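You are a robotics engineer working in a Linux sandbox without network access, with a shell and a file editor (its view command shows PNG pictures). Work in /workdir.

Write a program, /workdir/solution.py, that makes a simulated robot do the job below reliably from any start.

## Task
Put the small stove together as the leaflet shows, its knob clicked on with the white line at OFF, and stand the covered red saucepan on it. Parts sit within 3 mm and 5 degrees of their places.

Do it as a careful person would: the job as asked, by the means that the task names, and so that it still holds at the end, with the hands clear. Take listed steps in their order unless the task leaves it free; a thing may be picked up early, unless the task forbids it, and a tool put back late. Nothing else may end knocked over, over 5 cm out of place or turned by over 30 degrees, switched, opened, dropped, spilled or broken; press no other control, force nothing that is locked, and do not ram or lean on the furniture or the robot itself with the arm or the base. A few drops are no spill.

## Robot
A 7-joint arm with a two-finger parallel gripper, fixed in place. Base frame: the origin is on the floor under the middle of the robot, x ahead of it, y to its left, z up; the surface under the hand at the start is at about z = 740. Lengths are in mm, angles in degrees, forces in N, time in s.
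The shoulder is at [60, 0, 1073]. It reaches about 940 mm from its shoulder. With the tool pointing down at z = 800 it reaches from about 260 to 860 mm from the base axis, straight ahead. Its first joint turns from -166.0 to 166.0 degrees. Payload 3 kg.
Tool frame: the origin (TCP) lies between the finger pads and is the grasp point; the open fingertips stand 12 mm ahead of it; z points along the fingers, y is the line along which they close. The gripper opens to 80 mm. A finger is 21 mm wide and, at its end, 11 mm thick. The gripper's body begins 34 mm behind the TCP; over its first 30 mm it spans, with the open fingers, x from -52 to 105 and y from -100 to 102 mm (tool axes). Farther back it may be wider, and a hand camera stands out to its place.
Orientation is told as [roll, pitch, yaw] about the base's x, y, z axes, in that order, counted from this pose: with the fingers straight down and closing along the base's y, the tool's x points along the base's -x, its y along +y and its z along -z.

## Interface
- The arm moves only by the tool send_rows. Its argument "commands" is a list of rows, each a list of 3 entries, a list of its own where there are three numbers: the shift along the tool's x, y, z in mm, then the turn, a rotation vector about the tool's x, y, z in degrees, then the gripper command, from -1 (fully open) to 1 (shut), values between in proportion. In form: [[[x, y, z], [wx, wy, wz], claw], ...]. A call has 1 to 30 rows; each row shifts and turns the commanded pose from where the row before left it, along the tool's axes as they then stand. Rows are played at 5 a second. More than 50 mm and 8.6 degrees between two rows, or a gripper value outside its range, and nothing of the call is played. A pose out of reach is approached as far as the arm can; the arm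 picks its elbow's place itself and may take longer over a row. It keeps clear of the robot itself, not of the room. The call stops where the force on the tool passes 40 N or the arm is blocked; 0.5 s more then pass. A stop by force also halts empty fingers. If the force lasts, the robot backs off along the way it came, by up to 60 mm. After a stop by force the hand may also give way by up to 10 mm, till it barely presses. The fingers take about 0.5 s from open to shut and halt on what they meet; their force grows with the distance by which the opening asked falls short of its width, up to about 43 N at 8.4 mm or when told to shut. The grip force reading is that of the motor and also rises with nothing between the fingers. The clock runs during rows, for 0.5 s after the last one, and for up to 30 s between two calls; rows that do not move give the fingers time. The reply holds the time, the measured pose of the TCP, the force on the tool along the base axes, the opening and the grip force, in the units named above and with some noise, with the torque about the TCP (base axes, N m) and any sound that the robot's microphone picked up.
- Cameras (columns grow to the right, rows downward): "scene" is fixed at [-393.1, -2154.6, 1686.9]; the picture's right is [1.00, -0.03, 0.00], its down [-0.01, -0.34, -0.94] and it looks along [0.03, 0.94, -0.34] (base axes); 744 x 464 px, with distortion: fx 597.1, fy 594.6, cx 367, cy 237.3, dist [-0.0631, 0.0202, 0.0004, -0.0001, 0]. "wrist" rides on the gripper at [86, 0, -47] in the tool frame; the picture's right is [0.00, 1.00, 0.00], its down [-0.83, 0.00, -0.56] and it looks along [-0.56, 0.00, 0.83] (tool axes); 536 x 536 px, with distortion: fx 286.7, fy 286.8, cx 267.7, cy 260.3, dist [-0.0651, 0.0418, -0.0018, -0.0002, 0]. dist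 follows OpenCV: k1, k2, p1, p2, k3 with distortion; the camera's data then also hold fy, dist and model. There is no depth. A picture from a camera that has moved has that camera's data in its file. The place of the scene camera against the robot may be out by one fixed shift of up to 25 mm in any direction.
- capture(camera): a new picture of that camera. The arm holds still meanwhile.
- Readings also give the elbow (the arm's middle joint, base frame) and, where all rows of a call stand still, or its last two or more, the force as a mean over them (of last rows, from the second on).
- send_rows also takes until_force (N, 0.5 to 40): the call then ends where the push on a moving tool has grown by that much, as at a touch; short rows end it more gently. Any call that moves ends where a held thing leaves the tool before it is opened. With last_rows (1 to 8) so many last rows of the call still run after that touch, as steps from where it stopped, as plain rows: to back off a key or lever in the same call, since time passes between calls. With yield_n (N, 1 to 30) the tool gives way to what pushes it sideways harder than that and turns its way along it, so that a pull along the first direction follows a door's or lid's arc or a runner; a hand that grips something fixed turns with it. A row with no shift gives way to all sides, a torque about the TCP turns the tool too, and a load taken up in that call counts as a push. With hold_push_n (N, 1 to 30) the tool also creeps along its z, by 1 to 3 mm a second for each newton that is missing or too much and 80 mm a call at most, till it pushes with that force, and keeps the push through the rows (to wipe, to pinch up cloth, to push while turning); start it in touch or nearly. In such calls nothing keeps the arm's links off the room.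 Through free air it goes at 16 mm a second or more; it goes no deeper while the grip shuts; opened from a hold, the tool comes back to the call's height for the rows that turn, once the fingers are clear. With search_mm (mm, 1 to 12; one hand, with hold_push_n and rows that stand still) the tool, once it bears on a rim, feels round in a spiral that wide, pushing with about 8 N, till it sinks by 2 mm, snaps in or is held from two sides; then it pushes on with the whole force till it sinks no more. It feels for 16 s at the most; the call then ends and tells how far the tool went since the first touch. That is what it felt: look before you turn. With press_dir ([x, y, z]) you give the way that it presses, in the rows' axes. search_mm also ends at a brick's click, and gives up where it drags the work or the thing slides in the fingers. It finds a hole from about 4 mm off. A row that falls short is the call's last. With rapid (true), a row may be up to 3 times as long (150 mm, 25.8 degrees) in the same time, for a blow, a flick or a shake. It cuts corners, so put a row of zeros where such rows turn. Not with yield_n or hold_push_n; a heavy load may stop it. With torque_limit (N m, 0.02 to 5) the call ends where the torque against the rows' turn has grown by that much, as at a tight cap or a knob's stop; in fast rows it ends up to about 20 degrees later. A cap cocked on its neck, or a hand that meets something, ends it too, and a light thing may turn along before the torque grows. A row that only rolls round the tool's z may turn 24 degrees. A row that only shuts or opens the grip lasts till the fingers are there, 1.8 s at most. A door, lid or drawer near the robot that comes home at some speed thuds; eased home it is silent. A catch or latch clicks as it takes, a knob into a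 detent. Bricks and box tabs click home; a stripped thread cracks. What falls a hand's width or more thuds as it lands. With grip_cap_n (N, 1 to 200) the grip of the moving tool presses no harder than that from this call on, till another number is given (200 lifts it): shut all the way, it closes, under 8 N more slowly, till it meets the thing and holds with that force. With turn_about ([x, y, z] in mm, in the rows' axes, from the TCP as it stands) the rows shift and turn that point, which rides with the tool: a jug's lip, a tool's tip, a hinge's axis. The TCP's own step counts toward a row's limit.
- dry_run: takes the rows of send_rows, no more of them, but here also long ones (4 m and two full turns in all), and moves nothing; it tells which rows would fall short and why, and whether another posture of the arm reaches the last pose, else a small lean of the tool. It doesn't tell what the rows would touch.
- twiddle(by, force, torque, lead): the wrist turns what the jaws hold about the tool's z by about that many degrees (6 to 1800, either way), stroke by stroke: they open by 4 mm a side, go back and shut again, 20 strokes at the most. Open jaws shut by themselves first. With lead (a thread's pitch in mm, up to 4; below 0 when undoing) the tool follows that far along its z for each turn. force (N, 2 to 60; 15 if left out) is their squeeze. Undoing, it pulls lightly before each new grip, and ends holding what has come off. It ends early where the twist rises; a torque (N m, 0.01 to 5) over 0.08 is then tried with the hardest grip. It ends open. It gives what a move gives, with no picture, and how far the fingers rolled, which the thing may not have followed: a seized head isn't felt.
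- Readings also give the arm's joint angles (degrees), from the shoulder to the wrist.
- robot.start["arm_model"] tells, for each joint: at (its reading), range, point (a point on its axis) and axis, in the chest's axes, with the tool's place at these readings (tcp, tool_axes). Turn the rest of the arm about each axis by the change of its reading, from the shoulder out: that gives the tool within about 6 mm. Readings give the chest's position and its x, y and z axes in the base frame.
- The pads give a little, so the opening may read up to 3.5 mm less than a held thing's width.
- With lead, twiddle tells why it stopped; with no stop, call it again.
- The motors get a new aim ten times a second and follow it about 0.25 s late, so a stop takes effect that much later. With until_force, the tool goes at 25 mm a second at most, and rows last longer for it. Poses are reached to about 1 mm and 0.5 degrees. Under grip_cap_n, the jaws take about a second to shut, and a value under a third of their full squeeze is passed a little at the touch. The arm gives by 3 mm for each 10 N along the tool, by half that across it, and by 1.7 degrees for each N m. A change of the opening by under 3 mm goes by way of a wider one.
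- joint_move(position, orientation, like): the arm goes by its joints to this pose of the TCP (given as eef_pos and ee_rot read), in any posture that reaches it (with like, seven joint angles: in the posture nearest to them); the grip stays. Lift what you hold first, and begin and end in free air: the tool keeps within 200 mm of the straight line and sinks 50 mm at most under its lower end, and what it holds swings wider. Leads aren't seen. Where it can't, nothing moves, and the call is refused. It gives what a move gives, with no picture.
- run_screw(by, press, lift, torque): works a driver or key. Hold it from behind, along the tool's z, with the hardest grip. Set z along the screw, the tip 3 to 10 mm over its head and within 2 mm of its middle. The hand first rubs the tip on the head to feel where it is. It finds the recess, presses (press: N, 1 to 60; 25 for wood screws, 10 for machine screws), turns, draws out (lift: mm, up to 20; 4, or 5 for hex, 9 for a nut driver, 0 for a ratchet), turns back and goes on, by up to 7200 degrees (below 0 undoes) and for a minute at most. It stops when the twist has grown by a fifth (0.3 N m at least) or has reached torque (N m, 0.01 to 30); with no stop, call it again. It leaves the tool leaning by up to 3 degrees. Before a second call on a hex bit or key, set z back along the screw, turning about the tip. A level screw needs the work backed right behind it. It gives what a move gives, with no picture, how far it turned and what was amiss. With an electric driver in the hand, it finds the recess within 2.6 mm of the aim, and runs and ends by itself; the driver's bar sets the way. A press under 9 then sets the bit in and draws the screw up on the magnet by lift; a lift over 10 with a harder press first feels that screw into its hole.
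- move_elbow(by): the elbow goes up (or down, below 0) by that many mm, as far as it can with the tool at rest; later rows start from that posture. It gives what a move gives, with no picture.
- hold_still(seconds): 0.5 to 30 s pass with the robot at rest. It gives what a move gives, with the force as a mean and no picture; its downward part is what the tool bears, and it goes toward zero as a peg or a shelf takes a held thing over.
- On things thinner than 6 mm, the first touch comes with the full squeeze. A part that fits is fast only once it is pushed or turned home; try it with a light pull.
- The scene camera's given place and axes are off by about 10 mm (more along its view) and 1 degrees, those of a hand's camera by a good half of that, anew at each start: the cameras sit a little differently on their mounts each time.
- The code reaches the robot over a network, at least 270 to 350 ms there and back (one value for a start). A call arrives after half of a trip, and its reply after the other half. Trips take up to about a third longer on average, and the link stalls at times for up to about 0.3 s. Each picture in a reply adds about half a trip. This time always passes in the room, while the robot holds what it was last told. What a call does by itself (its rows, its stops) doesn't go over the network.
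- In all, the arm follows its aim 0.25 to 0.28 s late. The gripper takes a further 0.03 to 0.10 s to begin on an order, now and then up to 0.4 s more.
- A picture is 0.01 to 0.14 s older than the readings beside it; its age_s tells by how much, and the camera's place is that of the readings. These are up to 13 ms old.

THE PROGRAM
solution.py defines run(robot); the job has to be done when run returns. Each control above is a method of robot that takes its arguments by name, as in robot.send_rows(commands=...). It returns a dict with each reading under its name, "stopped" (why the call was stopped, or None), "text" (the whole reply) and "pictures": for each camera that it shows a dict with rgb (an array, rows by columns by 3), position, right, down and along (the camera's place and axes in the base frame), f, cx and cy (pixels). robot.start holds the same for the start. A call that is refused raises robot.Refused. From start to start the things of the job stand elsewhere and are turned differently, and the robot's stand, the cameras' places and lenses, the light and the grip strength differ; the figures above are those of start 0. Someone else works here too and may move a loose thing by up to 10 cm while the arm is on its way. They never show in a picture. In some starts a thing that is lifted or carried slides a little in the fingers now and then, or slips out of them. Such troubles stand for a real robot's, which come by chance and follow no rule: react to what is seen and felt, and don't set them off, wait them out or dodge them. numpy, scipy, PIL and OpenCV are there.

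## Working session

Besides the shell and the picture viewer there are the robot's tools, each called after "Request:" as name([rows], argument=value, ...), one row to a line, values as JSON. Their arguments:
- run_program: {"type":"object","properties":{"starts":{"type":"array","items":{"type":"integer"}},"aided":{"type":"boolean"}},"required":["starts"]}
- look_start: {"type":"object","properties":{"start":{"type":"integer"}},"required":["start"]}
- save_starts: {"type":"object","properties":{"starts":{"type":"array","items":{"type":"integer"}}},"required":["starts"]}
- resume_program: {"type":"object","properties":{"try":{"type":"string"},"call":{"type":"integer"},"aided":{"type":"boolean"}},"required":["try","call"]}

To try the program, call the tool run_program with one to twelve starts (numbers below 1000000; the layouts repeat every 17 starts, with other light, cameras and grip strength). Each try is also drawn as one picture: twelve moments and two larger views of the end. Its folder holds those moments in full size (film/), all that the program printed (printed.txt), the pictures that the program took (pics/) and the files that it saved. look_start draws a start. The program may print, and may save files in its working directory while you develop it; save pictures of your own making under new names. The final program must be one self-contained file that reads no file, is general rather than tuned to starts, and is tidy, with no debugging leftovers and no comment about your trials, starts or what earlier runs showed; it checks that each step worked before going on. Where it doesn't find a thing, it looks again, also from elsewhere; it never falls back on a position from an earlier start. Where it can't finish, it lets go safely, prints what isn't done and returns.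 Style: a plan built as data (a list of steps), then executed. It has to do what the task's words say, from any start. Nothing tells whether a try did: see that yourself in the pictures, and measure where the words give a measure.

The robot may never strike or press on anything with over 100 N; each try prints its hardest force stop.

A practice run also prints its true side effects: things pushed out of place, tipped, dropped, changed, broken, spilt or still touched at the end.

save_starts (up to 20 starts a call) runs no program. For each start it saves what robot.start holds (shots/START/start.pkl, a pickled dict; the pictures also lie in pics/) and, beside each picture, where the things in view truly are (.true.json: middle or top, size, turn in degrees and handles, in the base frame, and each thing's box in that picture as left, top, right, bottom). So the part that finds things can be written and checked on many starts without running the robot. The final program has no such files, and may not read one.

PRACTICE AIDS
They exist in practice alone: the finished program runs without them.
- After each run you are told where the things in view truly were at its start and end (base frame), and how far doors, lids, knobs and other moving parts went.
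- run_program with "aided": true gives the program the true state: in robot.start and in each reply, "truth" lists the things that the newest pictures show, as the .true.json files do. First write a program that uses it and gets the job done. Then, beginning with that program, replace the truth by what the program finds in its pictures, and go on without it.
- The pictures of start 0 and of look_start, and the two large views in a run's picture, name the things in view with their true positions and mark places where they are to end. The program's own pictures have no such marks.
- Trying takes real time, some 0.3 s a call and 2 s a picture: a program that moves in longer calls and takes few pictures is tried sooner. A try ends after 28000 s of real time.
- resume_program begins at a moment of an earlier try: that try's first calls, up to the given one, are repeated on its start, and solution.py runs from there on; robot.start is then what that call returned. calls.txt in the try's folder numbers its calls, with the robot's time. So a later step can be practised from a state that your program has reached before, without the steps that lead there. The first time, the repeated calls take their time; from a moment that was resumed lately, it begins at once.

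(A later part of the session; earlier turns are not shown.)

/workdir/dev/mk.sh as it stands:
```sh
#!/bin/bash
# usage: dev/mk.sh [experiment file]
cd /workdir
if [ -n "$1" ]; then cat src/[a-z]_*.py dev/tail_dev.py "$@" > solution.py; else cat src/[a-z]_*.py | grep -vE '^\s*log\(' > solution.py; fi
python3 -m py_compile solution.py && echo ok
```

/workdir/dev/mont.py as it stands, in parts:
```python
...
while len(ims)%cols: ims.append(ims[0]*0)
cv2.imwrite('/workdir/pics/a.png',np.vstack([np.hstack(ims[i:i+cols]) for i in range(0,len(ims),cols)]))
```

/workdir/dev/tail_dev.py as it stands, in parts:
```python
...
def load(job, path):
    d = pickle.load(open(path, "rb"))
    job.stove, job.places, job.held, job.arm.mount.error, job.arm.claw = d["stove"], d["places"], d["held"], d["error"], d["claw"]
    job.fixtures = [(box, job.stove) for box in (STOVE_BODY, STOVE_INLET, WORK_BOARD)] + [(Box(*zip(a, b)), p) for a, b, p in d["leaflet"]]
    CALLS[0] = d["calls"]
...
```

Request:
run_program(starts=[128,136,137,138,139,140], aided=true)

```text
start 128: the program ran to its end; ended at 680 s after 377 calls; force stops 0; side effects: none; picture: runs/048_start128/film.png
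truly, at the start (base frame, mm): small steel stove middle [477.0, -35.0, 794.0], turned -91.0 degrees; drip tray middle [374.0, 232.0, 753.0], turned -167.0 degrees; burner base middle [496.0, -249.0, 761.0], turned -85.0 degrees; brass flame ring middle [667.0, -479.0, 750.0], turned -22.0 degrees; small pan support middle [595.0, 334.0, 778.0], turned 88.0 degrees; red saucepan middle [348.0, -378.0, 787.0], turned -78.0 degrees; red saucepan lid middle [623.0, -278.0, 764.0], turned 73.0 degrees; stove knob middle [627.0, 153.0, 760.0], turned -74.0 degrees; white work board middle [472.0, -25.0, 743.0], turned -91.0 degrees
truly, at the end (base frame, mm): small steel stove middle [477.0, -35.0, 794.0], turned -91.0 degrees; drip tray middle [501.0, -25.0, 828.0], turned 163.0 degrees; burner base middle [503.0, -26.0, 840.0], turned -100.0 degrees; brass flame ring middle [502.0, -26.0, 859.0], turned -68.0 degrees; small pan support middle [501.0, -24.0, 853.0], turned 89.0 degrees; red saucepan middle [522.0, 28.0, 926.0], turned 69.0 degrees; red saucepan lid middle [502.0, -25.0, 967.0], turned 88.0 degrees; stove knob middle [378.0, -106.0, 837.0], turned -91.0 degrees; white work board middle [472.0, -25.0, 743.0], turned -91.0 degrees
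The stove is put together and the covered saucepan stands on it.
cpu 114
tray 1.2/0 | base 1.0/0 | ring 0.6/0 | cap 1.6/0 | support 1.9/0/0d | knob 0.8/0/0d | saucepan 0.7/0/0d | lid 0.5/0

start 136: the program ran to its end; ended at 716 s after 403 calls; force stops 0; side effects: none; picture: runs/048_start136/film.png
truly, at the start (base frame, mm): small steel stove middle [492.0, 57.0, 794.0], turned -89.0 degrees; drip tray middle [404.0, 294.0, 753.0], turned 91.0 degrees; burner base middle [577.0, -337.0, 761.0], turned -137.0 degrees; brass flame ring middle [666.0, -14.0, 756.0], turned -180.0 degrees; burner cap middle [314.0, 432.0, 754.0], turned 64.0 degrees; small pan support middle [617.0, 427.0, 778.0], turned 127.0 degrees; red saucepan middle [398.0, -276.0, 787.0], turned -84.0 degrees; red saucepan lid middle [580.0, -154.0, 764.0], turned 91.0 degrees; white work board middle [487.0, 67.0, 743.0], turned -89.0 degrees
truly, at the end (base frame, mm): small steel stove middle [492.0, 57.0, 794.0], turned -89.0 degrees; drip tray middle [516.0, 68.0, 828.0], turned 17.0 degrees; burner base middle [518.0, 67.0, 840.0], turned -91.0 degrees; brass flame ring middle [518.0, 67.0, 859.0], turned -74.0 degrees; small pan support middle [518.0, 69.0, 853.0], turned 91.0 degrees; red saucepan middle [537.0, 122.0, 926.0], turned 71.0 degrees; red saucepan lid middle [518.0, 68.0, 967.0], turned -163.0 degrees; stove knob middle [395.0, -16.0, 837.0], turned -90.0 degrees; white work board middle [487.0, 67.0, 743.0], turned -89.0 degrees
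Setback: the drip tray is not where it was.
The stove is put together and the covered saucepan stands on it.
cpu 127
tray 1.0/0 | base 1.3/0 | ring 1.3/0 | cap 0.6/0 | support 2.0/0/0d | knob 0.8/0/-1d | saucepan 1.6/0/0d | lid 1.3/0

start 137: the program ran to its end; ended at 610 s after 345 calls; force stops 0; side effects: none; picture: runs/048_start137/film.png
truly, at the start (base frame, mm): small steel stove middle [637.0, 8.0, 794.0], turned -90.0 degrees; drip tray middle [552.0, 246.0, 753.0], turned 90.0 degrees; burner base middle [664.0, -409.0, 760.0], turned -67.0 degrees; brass flame ring middle [781.0, -363.0, 756.0], turned 9.0 degrees; burner cap middle [584.0, 356.0, 754.0], turned -79.0 degrees; small pan support middle [722.0, 345.0, 778.0], turned 100.0 degrees; red saucepan middle [552.0, -259.0, 787.0], turned -90.0 degrees; red saucepan lid middle [722.0, -204.0, 764.0], turned 90.0 degrees; stove knob middle [854.0, 25.0, 754.0], turned 99.0 degrees
truly, at the end (base frame, mm): small steel stove middle [637.0, 8.0, 794.0], turned -90.0 degrees; drip tray middle [661.0, 19.0, 828.0], turned 61.0 degrees; burner base middle [662.0, 18.0, 840.0], turned -36.0 degrees; brass flame ring middle [663.0, 18.0, 859.0], turned 69.0 degrees; small pan support middle [662.0, 19.0, 853.0], turned 90.0 degrees; red saucepan middle [682.0, 71.0, 926.0], turned 70.0 degrees; red saucepan lid middle [662.0, 18.0, 967.0], turned -165.0 degrees; stove knob middle [539.0, -64.0, 837.0], turned -90.0 degrees; white work board middle [632.0, 18.0, 743.0], turned -90.0 degrees
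The stove is put together and the covered saucepan stands on it.
cpu 109
tray 1.4/0 | base 0.0/0 | ring 1.0/0 | cap 1.0/0 | support 1.0/0/0d | knob 0.0/0/0d | saucepan 0.9/0/0d | lid 0.0/0

start 138: the program ran to its end; ended at 697 s after 375 calls; force stops 0; side effects: none; picture: runs/048_start138/film.png
truly, at the start (base frame, mm): small steel stove middle [303.0, 385.0, 794.0], turned -45.0 degrees; drip tray middle [6.0, 517.0, 753.0], turned 30.0 degrees; burner base middle [690.0, 178.0, 759.0], turned 28.0 degrees; brass flame ring middle [667.0, 281.0, 755.0], turned 62.0 degrees; burner cap middle [288.0, 609.0, 754.0], turned -136.0 degrees; small pan support middle [140.0, 752.0, 777.0], turned -54.0 degrees; red saucepan middle [432.0, 136.0, 787.0], turned -45.0 degrees; red saucepan lid middle [513.0, 296.0, 764.0], turned 135.0 degrees; stove knob middle [197.0, 525.0, 760.0], turned -83.0 degrees; white work board middle [293.0, 389.0, 743.0], turned -45.0 degrees
truly, at the end (base frame, mm): small steel stove middle [303.0, 385.0, 794.0], turned -45.0 degrees; drip tray middle [313.0, 411.0, 828.0], turned -44.0 degrees; burner base middle [315.0, 410.0, 840.0], turned 73.0 degrees; small pan support middle [313.0, 411.0, 853.0], turned -45.0 degrees; red saucepan middle [290.0, 462.0, 926.0], turned 115.0 degrees; red saucepan lid middle [313.0, 410.0, 967.0], turned -105.0 degrees; stove knob middle [285.0, 265.0, 837.0], turned -43.0 degrees; white work board middle [293.0, 389.0, 743.0], turned -45.0 degrees
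The stove is put together and the covered saucepan stands on it.
cpu 114
tray 1.4/0 | base 1.4/0 | ring 1.3/0 | cap 0.5/0 | support 1.4/0/0d | knob 0.4/0/2d | saucepan 0.7/0/0d | lid 0.7/0

start 139: the program ran to its end; ended at 933 s after 470 calls; force stops 0; side effects: none; picture: runs/048_start139/film.png
truly, at the start (base frame, mm): small steel stove middle [482.0, 429.0, 794.0], turned -46.0 degrees; drip tray middle [254.0, 540.0, 753.0], turned 134.0 degrees; burner base middle [799.0, 156.0, 760.0], turned -143.0 degrees; brass flame ring middle [712.0, 481.0, 753.0], turned 126.0 degrees; burner cap middle [187.0, 624.0, 754.0], turned -40.0 degrees; small pan support middle [335.0, 757.0, 778.0], turned 138.0 degrees; red saucepan middle [608.0, 179.0, 787.0], turned -46.0 degrees; red saucepan lid middle [737.0, 326.0, 764.0], turned -144.0 degrees; stove knob middle [467.0, 700.0, 760.0], turned -141.0 degrees
truly, at the end (base frame, mm): small steel stove middle [482.0, 429.0, 794.0], turned -46.0 degrees; drip tray middle [492.0, 454.0, 828.0], turned 104.0 degrees; burner base middle [493.0, 453.0, 840.0], turned 157.0 degrees; brass flame ring middle [493.0, 454.0, 859.0], turned -55.0 degrees; small pan support middle [493.0, 455.0, 853.0], turned 135.0 degrees; red saucepan middle [471.0, 506.0, 926.0], turned 113.0 degrees; red saucepan lid middle [493.0, 454.0, 967.0], turned -130.0 degrees; stove knob middle [462.0, 309.0, 837.0], turned -46.0 degrees; white work board middle [471.0, 433.0, 743.0], turned -46.0 degrees
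Setback: the arm was stopped in row 13: the held thing left the tool.
The knob has slipped out of the fingers.
The stove is put together and the covered saucepan stands on it.
cpu 181
tray 1.1/0 | base 0.6/0 | ring 0.4/0 | cap 0.4/0 | support 1.4/0/1d | knob 0.5/0/0d | saucepan 0.4/0/-1d | lid 0.4/0

start 140: the program ran to its end; ended at 614 s after 344 calls; force stops 0; side effects: none; picture: runs/048_start140/film.png
truly, at the start (base frame, mm): small steel stove middle [341.0, 416.0, 794.0], turned -44.0 degrees; drip tray middle [111.0, 520.0, 753.0], turned 136.0 degrees; burner base middle [723.0, 282.0, 761.0], turned -17.0 degrees; brass flame ring middle [730.0, 143.0, 750.0], turned 96.0 degrees; burner cap middle [36.0, 676.0, 754.0], turned 120.0 degrees; small pan support middle [130.0, 771.0, 778.0], turned 57.0 degrees; red saucepan middle [473.0, 169.0, 787.0], turned -44.0 degrees; red saucepan lid middle [552.0, 329.0, 764.0], turned 136.0 degrees
truly, at the end (base frame, mm): small steel stove middle [341.0, 416.0, 794.0], turned -44.0 degrees; drip tray middle [351.0, 441.0, 828.0], turned 76.0 degrees; burner base middle [351.0, 440.0, 840.0], turned 18.0 degrees; brass flame ring middle [351.0, 440.0, 859.0], turned 142.0 degrees; small pan support middle [351.0, 441.0, 853.0], turned 46.0 degrees; red saucepan middle [327.0, 491.0, 926.0], turned 115.0 degrees; red saucepan lid middle [352.0, 440.0, 967.0], turned -100.0 degrees; stove knob middle [324.0, 295.0, 837.0], turned -45.0 degrees; white work board middle [330.0, 419.0, 743.0], turned -44.0 degrees
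The stove is put together and the covered saucepan stands on it.
cpu 111
tray 0.2/0 | base 0.9/0 | ring 0.9/0 | cap 0.9/0 | support 0.2/0/0d | knob 0.9/0/-1d | saucepan 1.8/0/-1d | lid 1.2/0
```

```bash
cd /workdir; for r in runs/048_*; do echo $r; awk '/STEP saucepan/{f=1} /STEP lid/{f=0} f' $r/log.txt | grep -E " down | seated " | sed -E 's/stopped in row [0-9]+://' | cut -c1-90; done; dev/mk.sh; cp -r src dev/src_048; grep -nE "log\(|truth|TRUTH|open\(|import (os|pickle|time)|\.force\b" solution.py; awk 'length>120' solution.py | wc -l; python3 -m pyflakes solution.py 2>&1 | head; grep -nE "^\s*#" solution.py | grep -v -- "-----" ; grep -niE "start [0-9]|trial|earlier run|debug|TODO" solution.py; md5sum solution.py
```

```text
runs/048_start128
#288   down  [-0.7 0.5 -2.6] (-0.4 -0.9 -0.8|0.1 0.0 0.0)
#292   down  [0.3 -0.2 -2.8] (-0.3 0.8 0.1|0.0 -0.1 0.0)
#299   seated (0.7 2.2 -0.5|-0.0 -0.1 -0.4)
#325   down  [-1.0 -0.3 -1.0] (0.2 0.3 0.7|-0.1 -0.2 -0.1)
#332   seated (0.5 1.6 -0.2|0.1 -0.2 -0.2)
runs/048_start136
#349   down  [-0.2 -0.2 -2.7] (0.0 -0.2 -0.1|0.1 0.1 0.1)
#356   seated (0.7 -0.6 -0.3|-0.1 -0.1 0.2)
runs/048_start137
#291   down  [-0.6 0.1 -2.6] (0.1 -1.0 -0.6|-0.1 -0.1 -0.0)
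#295   down  [-0.9 -0.4 -2.0] (-0.0 -0.6 -0.1|0.0 0.0 -0.0)
#302   seated (0.4 -0.5 -0.4|-0.0 0.0 -0.2)
runs/048_start138
#326   down  [0.1 0.1 -2.5] (-0.6 -0.2 0.4|-0.2 0.2 -0.0)
#333   seated (-0.0 -0.0 -0.1|-0.0 0.0 0.1)
runs/048_start139
#420   down  [-0.5 -1.1 -2.1] (-0.3 0.2 0.1|-0.1 -0.0 0.1)
#427   seated (-0.1 -0.7 -0.2|-0.2 0.0 -1.2)
runs/048_start140
#292   down  [-0.4 0.2 -1.6] (1.0 -0.5 -0.1|-0.1 -0.1 0.1)
#295   down  [0.3 0.2 -2.5] (-0.6 -0.0 -0.0|-0.1 -0.4 -0.2)
#302   seated (-0.7 -0.1 -0.1|-0.1 -0.1 -0.7)
ok
0
python3.13: No module named pyflakes
239:# The stove's frame lies on the board under the burner tube, x to the stove's back.
1166:# The width of each small part, and the lowest and highest that the pads may reach down to on it.
1168:# The height of the middle of each small part's widest band.
1257:# Directions from the robot in which to look for the stove.
1259:# Views as (x, y, heading, tilt, distance) in the stove's frame.
1264:# Views of the burner tube with the tool straight down, as (heading, way ahead, height).
585:            trials = np.vstack([best, parents + RANDOM.normal(size=(count, 6)) * spread * scale * size])
586:            index = np.rint((trials @ slopes.T + reach) / PROFILE_STEP).astype(int).clip(0, marks.shape[1] - 1)
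588:            merit -= 0.01 * (((change + trials) / (spread + 1e-9)) ** 2).sum(1)
589:            best = trials[np.argsort(-merit)[:12]]
17923aa2f6b5e0c267c004c7b7aa8f65  solution.py
```

```bash
cd /workdir; sed -i 's/\btrials\b/options/g' src/c_vision.py; dev/mk.sh; awk 'length>120' solution.py | wc -l; grep -n "options" solution.py | sed -n 1,6p; python3 -c "
import solution; print(len(solution.PLAN))"; cp solution.py dev/final_049.py; md5sum solution.py
cat > dev/check.py <<'E'
"""usage: check.py < file with pasted 'start N' and 'truly, at the end' lines"""
import re,sys,numpy as np
R=lambda a:np.array([[np.cos(np.radians(a)),-np.sin(np.radians(a))],[np.sin(np.radians(a)),np.cos(np.radians(a))]])
W=lambda a,p:(a+p/2)%p-p/2
for line in sys.stdin:
    v=line.split()
    if not v: continue
    n=v[0]; v=[float(x) for x in v[1:]]
    sx,sy,yaw=v[:3]; F=lambda x,y:np.array([sx,sy])+R(yaw+90)@(25+x,10+y)
    o=[]; i=3
    for name,back,x,y,hd,per in (("tray",0,0,0,0,0),("base",0,0,0,0,0),("ring",0,0,0,0,0),("support",0,0,0,0,90),("pan",57.2,0,0,160,360),("lid",0,0,0,0,0),("knob",0,-123,-82,0,360)):
        p=np.array(v[i:i+2]); i+=2; t=0
        if per: t=v[i]; i+=1
        o.append(f"{name} {np.linalg.norm(p-back*R(t)[:,0]-F(x,y)):.1f}"+(f"/{W(t-yaw-hd,per):.0f}d" if per else ""))
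    print(n," | ".join(o))
E
```

```text
ok
0
585:            options = np.vstack([best, parents + RANDOM.normal(size=(count, 6)) * spread * scale * size])
586:            index = np.rint((options @ slopes.T + reach) / PROFILE_STEP).astype(int).clip(0, marks.shape[1] - 1)
588:            merit -= 0.01 * (((change + options) / (spread + 1e-9)) ** 2).sum(1)
589:            best = options[np.argsort(-merit)[:12]]
981:    def play(self, poses, **options):
988:            stopped = self.read(self.call("send_rows", commands=self.rows(some), **options))["stopped"]
8
2f1eb101b54d2bee76dcbe0dea296c1f  solution.py
```

Request:
run_program(starts=[1700,1701,1702,1703,1704,1705,1706,1707,1708,1709,1710,1711], aided=false)

```text
start 1700: the program ran to its end; ended at 803 s after 426 calls; force stops 0; side effects: none; picture: runs/049_start1700/film.png
truly, at the start (base frame, mm): small steel stove middle [492.0, 57.0, 794.0], turned -89.0 degrees; drip tray middle [404.0, 294.0, 753.0], turned 91.0 degrees; burner base middle [577.0, -337.0, 761.0], turned -137.0 degrees; brass flame ring middle [666.0, -14.0, 756.0], turned -180.0 degrees; burner cap middle [314.0, 432.0, 754.0], turned 64.0 degrees; small pan support middle [617.0, 427.0, 778.0], turned 127.0 degrees; red saucepan middle [398.0, -276.0, 787.0], turned -84.0 degrees; red saucepan lid middle [580.0, -154.0, 764.0], turned 91.0 degrees; white work board middle [487.0, 67.0, 743.0], turned -89.0 degrees
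truly, at the end (base frame, mm): small steel stove middle [492.0, 57.0, 794.0], turned -89.0 degrees; drip tray middle [517.0, 68.0, 828.0], turned 46.0 degrees; burner base middle [518.0, 67.0, 840.0], turned -90.0 degrees; brass flame ring middle [518.0, 68.0, 859.0], turned 166.0 degrees; small pan support middle [517.0, 68.0, 853.0], turned 91.0 degrees; red saucepan middle [536.0, 122.0, 926.0], turned 71.0 degrees; red saucepan lid middle [518.0, 68.0, 967.0], turned -163.0 degrees; stove knob middle [395.0, -16.0, 837.0], turned -90.0 degrees; white work board middle [487.0, 67.0, 743.0], turned -89.0 degrees
Setback: the arm was stopped in row 1: the held thing left the tool.
The burner cap has slipped out of the fingers.
The stove is put together and the covered saucepan stands on it.

start 1701: the program ran to its end; ended at 682 s after 360 calls; force stops 0; side effects: none; picture: runs/049_start1701/film.png
truly, at the start (base frame, mm): small steel stove middle [637.0, 8.0, 794.0], turned -90.0 degrees; drip tray middle [552.0, 246.0, 753.0], turned 90.0 degrees; burner base middle [664.0, -409.0, 760.0], turned -67.0 degrees; brass flame ring middle [781.0, -363.0, 756.0], turned 9.0 degrees; burner cap middle [584.0, 356.0, 754.0], turned -79.0 degrees; small pan support middle [722.0, 345.0, 778.0], turned 100.0 degrees; red saucepan middle [552.0, -259.0, 787.0], turned -90.0 degrees; red saucepan lid middle [722.0, -204.0, 764.0], turned 90.0 degrees; stove knob middle [854.0, 25.0, 754.0], turned 99.0 degrees; white work board middle [632.0, 18.0, 743.0], turned -90.0 degrees
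truly, at the end (base frame, mm): small steel stove middle [637.0, 8.0, 794.0], turned -90.0 degrees; drip tray middle [662.0, 19.0, 828.0], turned 30.0 degrees; burner base middle [663.0, 18.0, 840.0], turned -37.0 degrees; brass flame ring middle [662.0, 18.0, 859.0], turned 69.0 degrees; small pan support middle [663.0, 19.0, 853.0], turned 90.0 degrees; red saucepan middle [683.0, 72.0, 926.0], turned 70.0 degrees; red saucepan lid middle [663.0, 18.0, 967.0], turned -165.0 degrees; stove knob middle [539.0, -64.0, 837.0], turned -88.0 degrees; white work board middle [632.0, 18.0, 743.0], turned -90.0 degrees
Setback: the drip tray is not where it was.
The stove is put together and the covered saucepan stands on it.

start 1702: the program ran to its end; ended at 760 s after 423 calls; force stops 0; side effects: none; picture: runs/049_start1702/film.png
truly, at the start (base frame, mm): small steel stove middle [303.0, 385.0, 794.0], turned -45.0 degrees; drip tray middle [6.0, 517.0, 753.0], turned 30.0 degrees; burner base middle [690.0, 178.0, 759.0], turned 28.0 degrees; brass flame ring middle [667.0, 281.0, 755.0], turned 62.0 degrees; small pan support middle [140.0, 752.0, 777.0], turned -54.0 degrees; red saucepan middle [432.0, 136.0, 787.0], turned -45.0 degrees; red saucepan lid middle [513.0, 296.0, 764.0], turned 135.0 degrees; white work board middle [293.0, 389.0, 743.0], turned -45.0 degrees
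truly, at the end (base frame, mm): small steel stove middle [303.0, 385.0, 794.0], turned -45.0 degrees; drip tray middle [313.0, 410.0, 828.0], turned -44.0 degrees; burner base middle [314.0, 411.0, 840.0], turned 72.0 degrees; brass flame ring middle [315.0, 411.0, 859.0], turned 150.0 degrees; small pan support middle [315.0, 411.0, 853.0], turned -45.0 degrees; red saucepan middle [292.0, 463.0, 926.0], turned 114.0 degrees; red saucepan lid middle [314.0, 410.0, 967.0], turned -105.0 degrees; stove knob middle [285.0, 265.0, 837.0], turned -44.0 degrees; white work board middle [293.0, 389.0, 743.0], turned -45.0 degrees
The stove is put together and the covered saucepan stands on it.

start 1703: the program ran to its end; ended at 705 s after 386 calls; force stops 0; side effects: none; picture: runs/049_start1703/film.png
truly, at the start (base frame, mm): small steel stove middle [482.0, 429.0, 794.0], turned -46.0 degrees; drip tray middle [254.0, 540.0, 753.0], turned 134.0 degrees; burner base middle [799.0, 156.0, 760.0], turned -143.0 degrees; brass flame ring middle [712.0, 481.0, 753.0], turned 126.0 degrees; burner cap middle [187.0, 624.0, 754.0], turned -40.0 degrees; small pan support middle [335.0, 757.0, 778.0], turned 138.0 degrees; red saucepan middle [608.0, 179.0, 787.0], turned -46.0 degrees; red saucepan lid middle [737.0, 326.0, 764.0], turned -144.0 degrees; stove knob middle [467.0, 700.0, 760.0], turned -141.0 degrees; white work board middle [471.0, 433.0, 743.0], turned -46.0 degrees
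truly, at the end (base frame, mm): small steel stove middle [482.0, 429.0, 794.0], turned -46.0 degrees; drip tray middle [493.0, 453.0, 828.0], turned 88.0 degrees; burner base middle [493.0, 454.0, 840.0], turned 156.0 degrees; brass flame ring middle [493.0, 454.0, 859.0], turned 5.0 degrees; small pan support middle [493.0, 454.0, 853.0], turned 134.0 degrees; red saucepan middle [470.0, 506.0, 926.0], turned 114.0 degrees; red saucepan lid middle [493.0, 454.0, 967.0], turned -130.0 degrees; stove knob middle [462.0, 309.0, 837.0], turned -46.0 degrees; white work board middle [471.0, 433.0, 743.0], turned -46.0 degrees
The stove is put together and the covered saucepan stands on it.

start 1704: the program ran to its end; ended at 601 s after 340 calls; force stops 0; side effects: none; picture: runs/049_start1704/film.png
truly, at the start (base frame, mm): small steel stove middle [341.0, 416.0, 794.0], turned -44.0 degrees; drip tray middle [111.0, 520.0, 753.0], turned 136.0 degrees; burner base middle [723.0, 282.0, 761.0], turned -17.0 degrees; brass flame ring middle [730.0, 143.0, 750.0], turned 96.0 degrees; small pan support middle [130.0, 771.0, 778.0], turned 57.0 degrees; red saucepan middle [473.0, 169.0, 787.0], turned -44.0 degrees; red saucepan lid middle [552.0, 329.0, 764.0], turned 136.0 degrees; stove knob middle [330.0, 690.0, 758.0], turned -148.0 degrees; white work board middle [330.0, 419.0, 743.0], turned -44.0 degrees; leaflet middle [558.0, 695.0, 873.0], turned -45.0 degrees
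truly, at the end (base frame, mm): small steel stove middle [341.0, 416.0, 794.0], turned -44.0 degrees; drip tray middle [350.0, 441.0, 828.0], turned 76.0 degrees; burner base middle [351.0, 440.0, 840.0], turned 14.0 degrees; brass flame ring middle [352.0, 440.0, 859.0], turned 142.0 degrees; small pan support middle [350.0, 441.0, 853.0], turned 46.0 degrees; red saucepan middle [326.0, 492.0, 926.0], turned 116.0 degrees; red saucepan lid middle [351.0, 441.0, 967.0], turned -103.0 degrees; stove knob middle [324.0, 295.0, 837.0], turned -45.0 degrees; white work board middle [330.0, 419.0, 743.0], turned -44.0 degrees
The stove is put together and the covered saucepan stands on it.

start 1705: the program ran to its end; ended at 746 s after 382 calls; force stops 0; side effects: none; picture: runs/049_start1705/film.png
truly, at the start (base frame, mm): small steel stove middle [418.0, 506.0, 794.0], turned -48.0 degrees; drip tray middle [196.0, 627.0, 753.0], turned 132.0 degrees; burner base middle [684.0, 277.0, 761.0], turned 132.0 degrees; brass flame ring middle [765.0, 319.0, 756.0], turned 6.0 degrees; small pan support middle [256.0, 814.0, 778.0], turned 142.0 degrees; red saucepan middle [533.0, 251.0, 787.0], turned -48.0 degrees; red saucepan lid middle [623.0, 405.0, 764.0], turned 132.0 degrees; white work board middle [408.0, 510.0, 743.0], turned -48.0 degrees
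truly, at the end (base frame, mm): small steel stove middle [418.0, 506.0, 794.0], turned -48.0 degrees; drip tray middle [429.0, 530.0, 828.0], turned 53.0 degrees; burner base middle [430.0, 531.0, 840.0], turned 159.0 degrees; brass flame ring middle [430.0, 531.0, 859.0], turned 18.0 degrees; small pan support middle [429.0, 529.0, 853.0], turned 132.0 degrees; red saucepan middle [408.0, 583.0, 926.0], turned 112.0 degrees; red saucepan lid middle [430.0, 530.0, 967.0], turned -111.0 degrees; stove knob middle [393.0, 387.0, 837.0], turned -47.0 degrees; white work board middle [408.0, 510.0, 743.0], turned -48.0 degrees
The stove is put together and the covered saucepan stands on it.

start 1706: the program ran to its end; ended at 779 s after 399 calls; force stops 0; side effects: none; picture: runs/049_start1706/film.png
truly, at the start (base frame, mm): small steel stove middle [537.0, 108.0, 794.0], turned -90.0 degrees; drip tray middle [427.0, 344.0, 753.0], turned -76.0 degrees; burner base middle [589.0, -317.0, 759.0], turned 169.0 degrees; brass flame ring middle [709.0, -267.0, 756.0], turned 33.0 degrees; burner cap middle [507.0, 612.0, 748.0], turned 15.0 degrees; small pan support middle [644.0, 464.0, 778.0], turned 176.0 degrees; red saucepan middle [452.0, -159.0, 787.0], turned -90.0 degrees; red saucepan lid middle [597.0, -103.0, 764.0], turned -91.0 degrees; stove knob middle [728.0, 218.0, 758.0], turned -135.0 degrees; white work board middle [532.0, 118.0, 743.0], turned -90.0 degrees
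truly, at the end (base frame, mm): small steel stove middle [537.0, 108.0, 794.0], turned -90.0 degrees; drip tray middle [561.0, 119.0, 828.0], turned -152.0 degrees; burner base middle [562.0, 117.0, 840.0], turned -146.0 degrees; brass flame ring middle [561.0, 118.0, 859.0], turned 79.0 degrees; small pan support middle [562.0, 119.0, 853.0], turned 180.0 degrees; red saucepan middle [581.0, 173.0, 926.0], turned 70.0 degrees; red saucepan lid middle [563.0, 119.0, 967.0], turned 30.0 degrees; stove knob middle [439.0, 36.0, 837.0], turned -91.0 degrees; white work board middle [532.0, 118.0, 743.0], turned -90.0 degrees
The stove is put together and the covered saucepan stands on it.

start 1707: the program ran to its end; ended at 616 s after 351 calls; force stops 0; side effects: none; picture: runs/049_start1707/film.png
truly, at the start (base frame, mm): small steel stove middle [592.0, -42.0, 794.0], turned -90.0 degrees; drip tray middle [506.0, 195.0, 753.0], turned 90.0 degrees; burner base middle [754.0, -469.0, 758.0], turned -60.0 degrees; brass flame ring middle [671.0, -441.0, 756.0], turned 6.0 degrees; small pan support middle [599.0, 403.0, 777.0], turned 78.0 degrees; red saucepan middle [525.0, -310.0, 787.0], turned -94.0 degrees; red saucepan lid middle [677.0, -254.0, 764.0], turned 90.0 degrees; stove knob middle [624.0, 239.0, 760.0], turned -164.0 degrees
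truly, at the end (base frame, mm): small steel stove middle [591.0, -42.0, 794.0], turned -90.0 degrees; drip tray middle [616.0, -32.0, 828.0], turned 46.0 degrees; burner base middle [617.0, -32.0, 840.0], turned -136.0 degrees; brass flame ring middle [617.0, -33.0, 859.0], turned 51.0 degrees; small pan support middle [617.0, -34.0, 853.0], turned 0.0 degrees; red saucepan middle [637.0, 20.0, 926.0], turned 70.0 degrees; red saucepan lid middle [617.0, -33.0, 967.0], turned -180.0 degrees; stove knob middle [494.0, -114.0, 837.0], turned -90.0 degrees; white work board middle [587.0, -32.0, 743.0], turned -90.0 degrees
The stove is put together and the covered saucepan stands on it.

start 1708: the program ran to its end; ended at 699 s after 378 calls; force stops 0; side effects: none; picture: runs/049_start1708/film.png
truly, at the start (base frame, mm): small steel stove middle [369.0, 464.0, 794.0], turned -45.0 degrees; drip tray middle [140.0, 572.0, 753.0], turned 135.0 degrees; burner base middle [704.0, 167.0, 755.0], turned -135.0 degrees; brass flame ring middle [747.0, 344.0, 756.0], turned -71.0 degrees; burner cap middle [-5.0, 588.0, 754.0], turned 4.0 degrees; small pan support middle [80.0, 806.0, 777.0], turned 70.0 degrees; red saucepan middle [498.0, 215.0, 787.0], turned -45.0 degrees; red saucepan lid middle [579.0, 374.0, 764.0], turned 135.0 degrees
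truly, at the end (base frame, mm): small steel stove middle [369.0, 464.0, 794.0], turned -45.0 degrees; drip tray middle [378.0, 489.0, 828.0], turned 60.0 degrees; burner base middle [379.0, 488.0, 840.0], turned -90.0 degrees; brass flame ring middle [379.0, 489.0, 859.0], turned -177.0 degrees; small pan support middle [379.0, 489.0, 853.0], turned 45.0 degrees; red saucepan middle [357.0, 540.0, 926.0], turned 115.0 degrees; red saucepan lid middle [381.0, 488.0, 967.0], turned -104.0 degrees; stove knob middle [350.0, 343.0, 837.0], turned -45.0 degrees; white work board middle [358.0, 467.0, 743.0], turned -45.0 degrees
The stove is put together and the covered saucepan stands on it.

start 1709: the program ran to its end; ended at 625 s after 349 calls; force stops 0; side effects: none; picture: runs/049_start1709/film.png
truly, at the start (base frame, mm): small steel stove middle [477.0, -35.0, 794.0], turned -91.0 degrees; drip tray middle [374.0, 232.0, 753.0], turned -167.0 degrees; burner base middle [496.0, -249.0, 761.0], turned -85.0 degrees; brass flame ring middle [667.0, -479.0, 750.0], turned -22.0 degrees; burner cap middle [300.0, 390.0, 754.0], turned -134.0 degrees; small pan support middle [595.0, 334.0, 778.0], turned 88.0 degrees; red saucepan middle [349.0, -378.0, 787.0], turned -78.0 degrees; red saucepan lid middle [623.0, -278.0, 764.0], turned 73.0 degrees; stove knob middle [627.0, 154.0, 760.0], turned -74.0 degrees; white work board middle [472.0, -25.0, 743.0], turned -91.0 degrees
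truly, at the end (base frame, mm): small steel stove middle [477.0, -36.0, 794.0], turned -90.0 degrees; drip tray middle [502.0, -25.0, 828.0], turned 149.0 degrees; burner base middle [502.0, -27.0, 840.0], turned -101.0 degrees; brass flame ring middle [502.0, -26.0, 859.0], turned -22.0 degrees; small pan support middle [502.0, -26.0, 853.0], turned 89.0 degrees; red saucepan middle [522.0, 28.0, 926.0], turned 70.0 degrees; red saucepan lid middle [503.0, -26.0, 967.0], turned 88.0 degrees; stove knob middle [379.0, -107.0, 837.0], turned -90.0 degrees; white work board middle [472.0, -25.0, 743.0], turned -91.0 degrees
The stove is put together and the covered saucepan stands on it.

start 1710: the program ran to its end; ended at 915 s after 463 calls; force stops 0; side effects: none; picture: runs/049_start1710/film.png
truly, at the start (base frame, mm): small steel stove middle [409.0, 421.0, 794.0], turned -45.0 degrees; drip tray middle [168.0, 511.0, 753.0], turned 45.0 degrees; burner base middle [741.0, 136.0, 755.0], turned 85.0 degrees; brass flame ring middle [824.0, 252.0, 754.0], turned -91.0 degrees; small pan support middle [223.0, 752.0, 778.0], turned -175.0 degrees; red saucepan middle [538.0, 172.0, 787.0], turned -45.0 degrees; red saucepan lid middle [619.0, 331.0, 764.0], turned 135.0 degrees; white work board middle [399.0, 424.0, 743.0], turned -45.0 degrees
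truly, at the end (base frame, mm): small steel stove middle [409.0, 421.0, 794.0], turned -45.0 degrees; drip tray middle [419.0, 445.0, 828.0], turned -27.0 degrees; burner base middle [420.0, 445.0, 840.0], turned 130.0 degrees; brass flame ring middle [420.0, 445.0, 859.0], turned -151.0 degrees; small pan support middle [419.0, 445.0, 853.0], turned 135.0 degrees; red saucepan middle [396.0, 497.0, 926.0], turned 115.0 degrees; red saucepan lid middle [420.0, 444.0, 967.0], turned -120.0 degrees; stove knob middle [391.0, 301.0, 837.0], turned -46.0 degrees; white work board middle [399.0, 424.0, 743.0], turned -45.0 degrees
Setback: the arm was stopped in row 7: the held thing left the tool.
The knob has slipped out of the fingers.
Setback: the saucepan is not in the fingers as it was.
Setback: the arm was stopped in row 5: the held thing left the tool.
The saucepan has slipped out of the fingers.
The stove is put together and the covered saucepan stands on it.

start 1711: the program ran to its end; ended at 1373 s after 647 calls; force stops 0; side effects: none; picture: runs/049_start1711/film.png
truly, at the start (base frame, mm): small steel stove middle [383.0, 453.0, 794.0], turned -43.0 degrees; drip tray middle [173.0, 555.0, 753.0], turned -47.0 degrees; burner base middle [715.0, 186.0, 759.0], turned -25.0 degrees; brass flame ring middle [752.0, 307.0, 756.0], turned 72.0 degrees; burner cap middle [362.0, 760.0, 748.0], turned -138.0 degrees; small pan support middle [132.0, 807.0, 778.0], turned 46.0 degrees; red saucepan middle [520.0, 208.0, 787.0], turned -43.0 degrees; red saucepan lid middle [584.0, 349.0, 764.0], turned 133.0 degrees; stove knob middle [328.0, 681.0, 760.0], turned -138.0 degrees
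truly, at the end (base frame, mm): small steel stove middle [385.0, 449.0, 794.0], turned -43.0 degrees; drip tray middle [394.0, 474.0, 828.0], turned -106.0 degrees; burner base middle [396.0, 474.0, 840.0], turned 22.0 degrees; brass flame ring middle [396.0, 475.0, 859.0], turned 89.0 degrees; small pan support middle [394.0, 475.0, 853.0], turned 47.0 degrees; red saucepan middle [369.0, 526.0, 926.0], turned 117.0 degrees; red saucepan lid middle [395.0, 475.0, 967.0], turned -120.0 degrees; stove knob middle [370.0, 329.0, 837.0], turned -41.0 degrees; white work board middle [373.0, 454.0, 743.0], turned -43.0 degrees
Setback: the burner cap is not where it was.
Setback: the hand met something on its way to the burner cap.
Setback: the arm fell short of a pose.
Setback: the hand met something on its way to the burner cap.
Setback: the arm was stopped in row 6: the arm was blocked (hand on something outside).
Setback: the hand met something on its way to the burner cap.
Setback: the arm was stopped in row 1: the arm was blocked (hand on something outside).
The stove is put together and the covered saucepan stands on it.
```

View /workdir/runs/049_start1711/film.png

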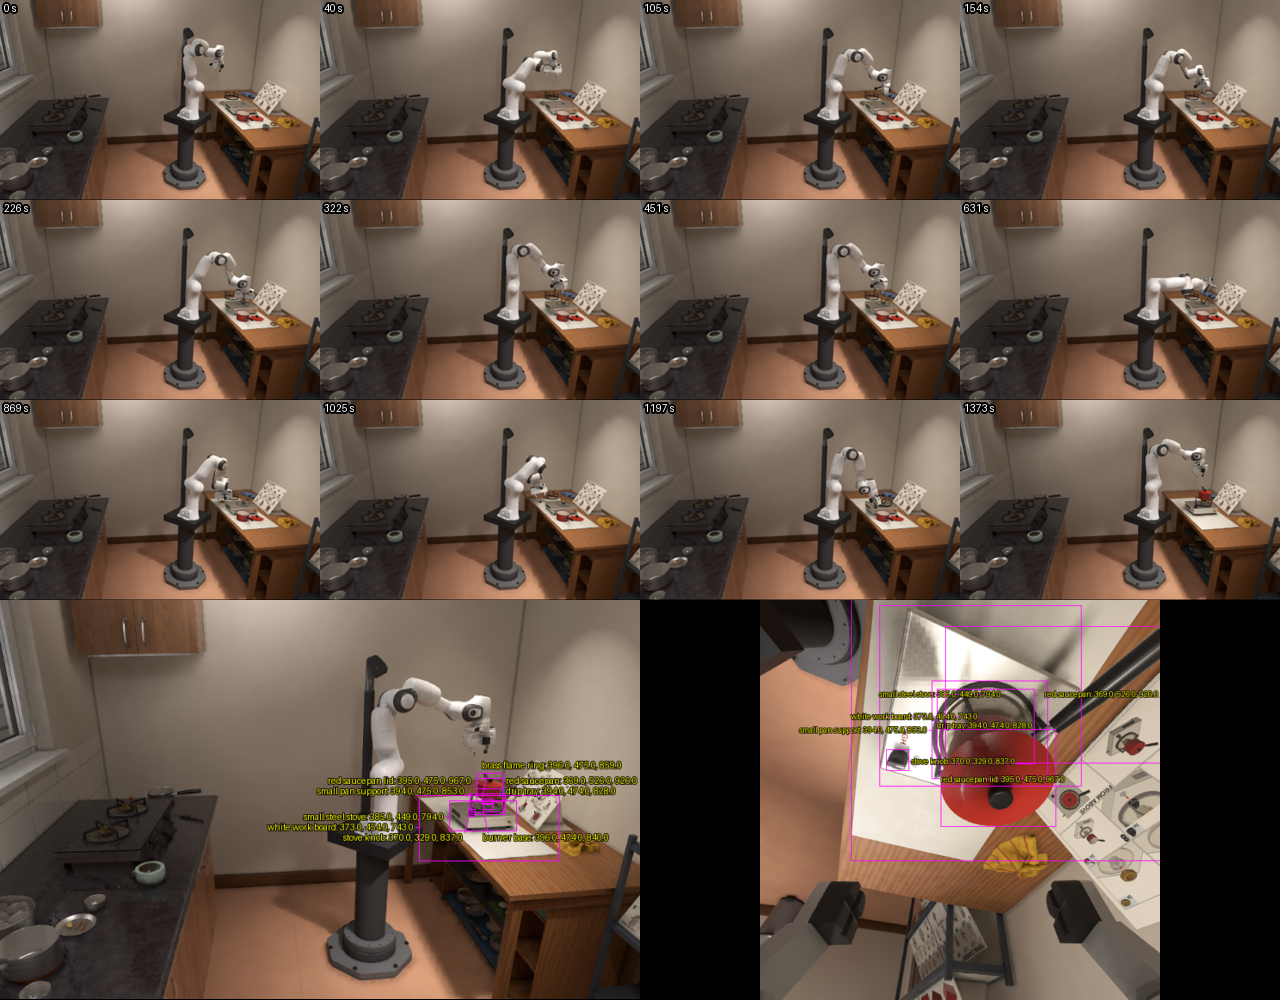

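```bash
cd /workdir; python3 dev/check.py <<'E'
1700 492 57 -89 517 68 518 67 518 68 517 68 91 536 122 71 518 68 395 -16 -90
1701 637 8 -90 662 19 663 18 662 18 663 19 90 683 72 70 663 18 539 -64 -88
1702 303 385 -45 313 410 314 411 315 411 315 411 -45 292 463 114 314 410 285 265 -44
1703 482 429 -46 493 453 493 454 493 454 493 454 134 470 506 114 493 454 462 309 -46
1704 341 416 -44 350 441 351 440 352 440 350 441 46 326 492 116 351 441 324 295 -45
1705 418 506 -48 429 530 430 531 430 531 429 529 132 408 583 112 430 530 393 387 -47
1706 537 108 -90 561 119 562 117 561 118 562 119 180 581 173 70 563 119 439 36 -91
1707 591 -42 -90 616 -32 617 -32 617 -33 617 -34 0 637 20 70 617 -33 494 -114 -90
1708 369 464 -45 378 489 379 488 379 489 379 489 45 357 540 115 381 488 350 343 -45
1709 477 -36 -90 502 -25 502 -27 502 -26 502 -26 89 522 28 70 503 -26 379 -107 -90
1710 409 421 -45 419 445 420 445 420 445 419 445 135 396 497 115 420 444 391 301 -46
1711 385 449 -43 394 474 396 474 396 475 394 475 47 369 526 117 395 475 370 329 -41
E
ls runs/049_start1711 runs/049_start1711/film | tr '\n' ' '; ls runs/049_start1711/pics | wc -l; ls runs/049_start1711/pics | head -4; cat runs/049_start1711/printed.txt | head -20; head -c 700 runs/049_start1711/pics/$(ls runs/049_start1711/pics | grep json | sed -n 30p); cat dev/v.py
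```

```text
1700 tray 0.6 | base 1.3 | ring 1.3 | support 0.6/0d | pan 0.7/0d | lid 1.3 | knob 0.8/-1d
1701 tray 1.0 | base 1.0 | ring 0.0 | support 1.4/0d | pan 1.5/0d | lid 1.0 | knob 0.0/2d
1702 tray 0.7 | base 1.3 | ring 1.9 | support 1.9/0d | pan 1.9/-1d | lid 0.5 | knob 0.4/1d
1703 tray 0.6 | base 0.4 | ring 0.4 | support 0.4/0d | pan 0.3/0d | lid 0.4 | knob 0.5/0d
1704 tray 1.2 | base 0.9 | ring 1.2 | support 1.2/0d | pan 0.4/0d | lid 0.2 | knob 0.9/-1d
1705 tray 0.9 | base 0.8 | ring 0.8 | support 1.5/0d | pan 0.5/0d | lid 0.2 | knob 0.4/1d
1706 tray 1.4 | base 1.0 | ring 1.0 | support 1.0/0d | pan 1.4/0d | lid 1.4 | knob 0.0/-1d
1707 tray 0.0 | base 1.0 | ring 1.4 | support 2.2/0d | pan 2.3/0d | lid 1.4 | knob 1.0/0d
1708 tray 1.6 | base 1.0 | ring 0.7 | support 0.7/0d | pan 1.7/0d | lid 1.6 | knob 1.0/0d
1709 tray 1.0 | base 1.0 | ring 0.0 | support 0.0/-1d | pan 0.5/0d | lid 1.0 | knob 1.0/0d
1710 tray 1.0 | base 0.8 | ring 0.8 | support 1.0/0d | pan 0.8/0d | lid 1.8 | knob 0.4/-1d
1711 tray 0.7 | base 1.3 | ring 1.5 | support 1.2/0d | pan 1.0/0d | lid 0.9 | knob 1.1/2d
runs/049_start1711: calls.txt film film.png pics printed.txt solution.py  runs/049_start1711/film: 00_0s.png 01_40s.png 02_105s.png 03_154s.png 04_226s.png 05_322s.png 06_451s.png 07_631s.png 08_869s.png 09_1025s.png 10_1197s.png 11_1373s.png 350
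000_scene.json
000_scene.png
000_wrist.json
000_wrist.png
Setback: the burner cap is not where it was.
Setback: the hand met something on its way to the burner cap.
Setback: the arm fell short of a pose.
Setback: the hand met something on its way to the burner cap.
Setback: the arm was stopped in row 6: the arm was blocked (hand on something outside).
Setback: the hand met something on its way to the burner cap.
Setback: the arm was stopped in row 1: the arm was blocked (hand on something outside).
The stove is put together and the covered saucepan stands on it.
{"position": [259.0, 451.2, 934.8], "right": [-0.8121, 0.4303, -0.3943], "down": [0.1929, 0.8355, 0.5146], "along": [0.5508, 0.3419, -0.7615], "f": 286.7, "cx": 267.7, "cy": 260.3, "fy": 286.8, "dist": [-0.0651, 0.0418, -0.0018, -0.0002, 0], "model": "radial", "age_s": 0.042}"""usage: v.py run width cols call... : overlays of the fits made at these calls"""
exec(open('/workdir/dev/lib.py').read())
F=runfits(sys.argv[1]); w=float(sys.argv[2]); cols=int(sys.argv[3]); ims=[]
for c in sys.argv[4:]:
    raw=c.endswith('r'); c=int(c.rstrip('r'))
    f=[f for f in F if f['call']==c][-1]; pose=f['pose'] if f['pose'] is not None else f['guess']; sh=SHAPES[f['name']]
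    im=overlay(f['load']()[-1],[] if raw else [(sh,pose)],apply(pose,[0,0,sh.top/2]),w,min(400,1600//cols))
    cv2.putText(im,f"{c} {f['name']} {'' if f['pose'] is not None else 'NONE'}",(3,14),0,.5,(255,255,0),1); ims.append(im)
save(ims,cols)
```

```bash
cd /workdir; cat > dev/t64.py <<'E'
import json,glob,sys,numpy as np,cv2
run=sys.argv[1]
caps=[l.split() for l in open(f'runs/{run}/calls.txt') if 'capture' in l]
files=sorted(glob.glob(f'runs/{run}/pics/*_wrist.json'))[1:]
print(len(caps),len(files))
a,b=float(sys.argv[2]),float(sys.argv[3])
for c,f in zip(caps,files):
    if a<float(c[1])<b:
        d=json.load(open(f)); R=np.array([d['right'],d['down'],d['along']]).T
        z=R@np.array([0,-0.56,0.83]); x=R@np.array([0,-0.83,-0.56]); t=np.array(d['position'])-85.75*x+47.3*z
        if t[2]<900: print(c[0],c[1],f.split('/')[-1][:3],np.round(t),np.round(z,2),np.round(x,2))
E
python3 dev/t64.py 049_start1711 100 1000
```

```text
173 173
53 108.6 065 [373. 482. 883.] [ 0. -0. -1.] [-0.98  0.22 -0.  ]
59 116.0 072 [385. 328. 880.] [-0.07  0.02 -1.  ] [-0.97  0.23  0.07]
62 121.1 076 [372. 348. 880.] [-0.01 -0.07 -1.  ] [-0.23 -0.97  0.07]
66 129.0 081 [ 97. 511. 894.] [ 0.35  0.21 -0.91] [ 0.51 -0.86 -0.  ]
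68 132.8 083 [ 97. 512. 818.] [ 0.35  0.2  -0.91] [ 0.5  -0.86  0.  ]
72 140.9 088 [107. 517. 764.] [ 0.35  0.21 -0.91] [ 0.5  -0.86 -0.  ]
76 147.5 093 [106. 516. 894.] [ 0.35  0.21 -0.91] [ 0.5  -0.87 -0.01]
83 157.1 101 [335. 532. 896.] [ 0.35 -0.18 -0.92] [-0.47 -0.88 -0.  ]
85 160.8 103 [326. 514. 867.] [ 0.35 -0.18 -0.92] [-0.47 -0.88  0.  ]
91 174.7 110 [316. 518. 891.] [ 0.35 -0.18 -0.92] [-0.47 -0.88 -0.  ]
99 189.2 120 [720. 182. 825.] [-0.13  0.13 -0.98] [-0.5  -0.87 -0.05]
103 196.7 124 [718. 185. 771.] [-0.13  0.13 -0.98] [-0.51 -0.86 -0.05]
107 204.2 129 [718. 184. 900.] [-0.13  0.13 -0.98] [-0.51 -0.86 -0.05]
116 219.8 139 [391. 478. 876.] [-0.01  0.01 -1.  ] [ 0.29 -0.96 -0.01]
128 244.0 153 [751. 308. 898.] [ 0.  0. -1.] [-0.17 -0.99 -0.  ]
130 247.8 155 [752. 307. 821.] [ 0.  0. -1.] [-0.17 -0.99 -0.  ]
135 256.6 161 [752. 307. 766.] [ 0.  0. -1.] [-0.17 -0.99 -0.  ]
139 264.1 165 [752. 307. 896.] [ 0.  0. -1.] [-0.17 -0.99 -0.  ]
148 278.3 175 [393. 478. 880.] [-0.  0. -1.] [ 0.13 -0.99 -0.  ]
161 303.8 190 [362. 759. 891.] [ 0.06  0.15 -0.99] [0.34 0.93 0.17]
163 307.8 192 [363. 760. 814.] [ 0.05  0.16 -0.99] [0.34 0.93 0.17]
188 357.2 219 [274. 758. 862.] [-0.06  0.02 -1.  ] [-0.92  0.39  0.07]
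191 362.1 223 [280. 738. 860.] [-0.04 -0.05 -1.  ] [-0.55 -0.84  0.07]
194 367.1 226 [303. 740. 861.] [ 0.05 -0.05 -1.  ] [ 0.73 -0.68  0.07]
197 372.2 229 [302. 759. 860.] [ 0.06  0.04 -1.  ] [0.8  0.6  0.07]
206 420.2 240 [318. 838. 894.] [-0.11  0.79 -0.61] [0.14 0.62 0.77]
208 423.9 242 [318. 838. 821.] [-0.11  0.78 -0.61] [0.14 0.63 0.77]
229 482.8 266 [327. 836. 892.] [-0.02  0.76 -0.65] [0.13 0.65 0.75]
231 486.8 268 [325. 836. 816.] [-0.02  0.76 -0.65] [0.13 0.65 0.75]
256 565.0 296 [319. 836. 896.] [-0.11  0.78 -0.62] [0.14 0.63 0.76]
258 568.6 298 [319. 838. 820.] [-0.11  0.78 -0.62] [0.13 0.63 0.77]
279 631.4 321 [318. 837. 894.] [-0.11  0.79 -0.61] [0.13 0.62 0.78]
281 635.3 323 [318. 838. 819.] [-0.1   0.78 -0.62] [0.12 0.63 0.77]
306 712.3 350 [319. 836. 892.] [-0.11  0.76 -0.64] [0.12 0.65 0.75]
308 716.1 352 [317. 836. 818.] [-0.11  0.76 -0.64] [0.12 0.65 0.75]
334 766.6 379 [395. 475. 868.] [-0.    0.01 -1.  ] [ 0.13 -0.99 -0.01]
342 783.2 388 [119. 581. 790.] [-0.  0. -1.] [ 0.6 -0.8 -0. ]
348 796.8 394 [120. 581. 820.] [-0.  0. -1.] [ 0.6  -0.8  -0.01]
350 799.3 396 [120. 581. 896.] [-0.  0. -1.] [ 0.6  -0.8  -0.01]
360 816.9 406 [395. 474. 853.] [ 0.    0.01 -1.  ] [ 0.12 -0.99 -0.  ]
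373 835.1 420 [395. 474. 877.] [ 0.01 -0.01 -1.  ] [ 0.12 -0.99  0.01]
385 857.3 432 [118. 583. 896.] [-0.01  0.01 -1.  ] [ 0.6  -0.8  -0.01]
387 861.6 434 [119. 582. 821.] [-0. -0. -1.] [ 0.6 -0.8 -0. ]
391 868.8 439 [120. 582. 766.] [-0.01  0.01 -1.  ] [ 0.6  -0.8  -0.01]
395 876.0 443 [120. 582. 896.] [-0.01  0.01 -1.  ] [ 0.6  -0.8  -0.01]
404 889.6 452 [395. 475. 880.] [-0.    0.01 -1.  ] [ 0.12 -0.99 -0.01]
417 926.3 466 [319. 838. 894.] [-0.1   0.78 -0.62] [0.13 0.63 0.77]
419 930.1 468 [319. 838. 822.] [-0.11  0.78 -0.62] [0.13 0.63 0.77]
440 984.1 490 [320. 834. 892.] [ 0.46  0.43 -0.78] [0.7  0.37 0.62]
442 987.9 492 [319. 835. 817.] [ 0.46  0.43 -0.78] [0.7  0.37 0.62]
446 995.5 496 [319. 835. 762.] [ 0.46  0.43 -0.78] [0.7  0.37 0.62]
```

```bash
cd /workdir; python3 - <<'E'
import cv2,numpy as np
ims=[]
for n in (190,219,229,242,492,496):
    im=cv2.resize(cv2.imread(f'runs/049_start1711/pics/{n:03d}_wrist.png'),(400,400)); cv2.putText(im,str(n),(3,16),0,.6,(0,255,255),2); ims.append(im)
f=cv2.imread('runs/049_start1711/film/07_631s.png'); print(f.shape)
top=np.hstack(ims[:3]); bot=np.hstack(ims[3:])
cv2.imwrite('pics/a.png',np.vstack([top,bot]))
E
sed -n '200,235p' runs/049_start1711/calls.txt | tr '\n' ';'
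```

```text
(400, 640, 3)
200 396.7 s send_rows;201 403.8 s send_rows;202 406.6 s send_rows;203 408.9 s joint_move;204 416.7 s send_rows;205 419.8 s send_rows;206 420.2 s capture;207 423.5 s send_rows;208 423.9 s capture;209 426.4 s send_rows;210 428.6 s send_rows;211 431.9 s send_rows;212 433.0 s send_rows;213 434.9 s send_rows;214 437.0 s send_rows;215 438.3 s send_rows;216 438.7 s dry_run;217 445.5 s send_rows;218 445.9 s capture;219 446.5 s dry_run;220 450.5 s send_rows;221 450.8 s capture;222 451.5 s dry_run;223 455.6 s send_rows;224 456.0 s capture;225 458.3 s send_rows;226 470.2 s dry_run;227 477.5 s send_rows;228 482.4 s send_rows;229 482.8 s capture;230 486.4 s send_rows;231 486.8 s capture;232 488.6 s send_rows;233 490.7 s send_rows;234 491.8 s send_rows;235 493.9 s send_rows;
```

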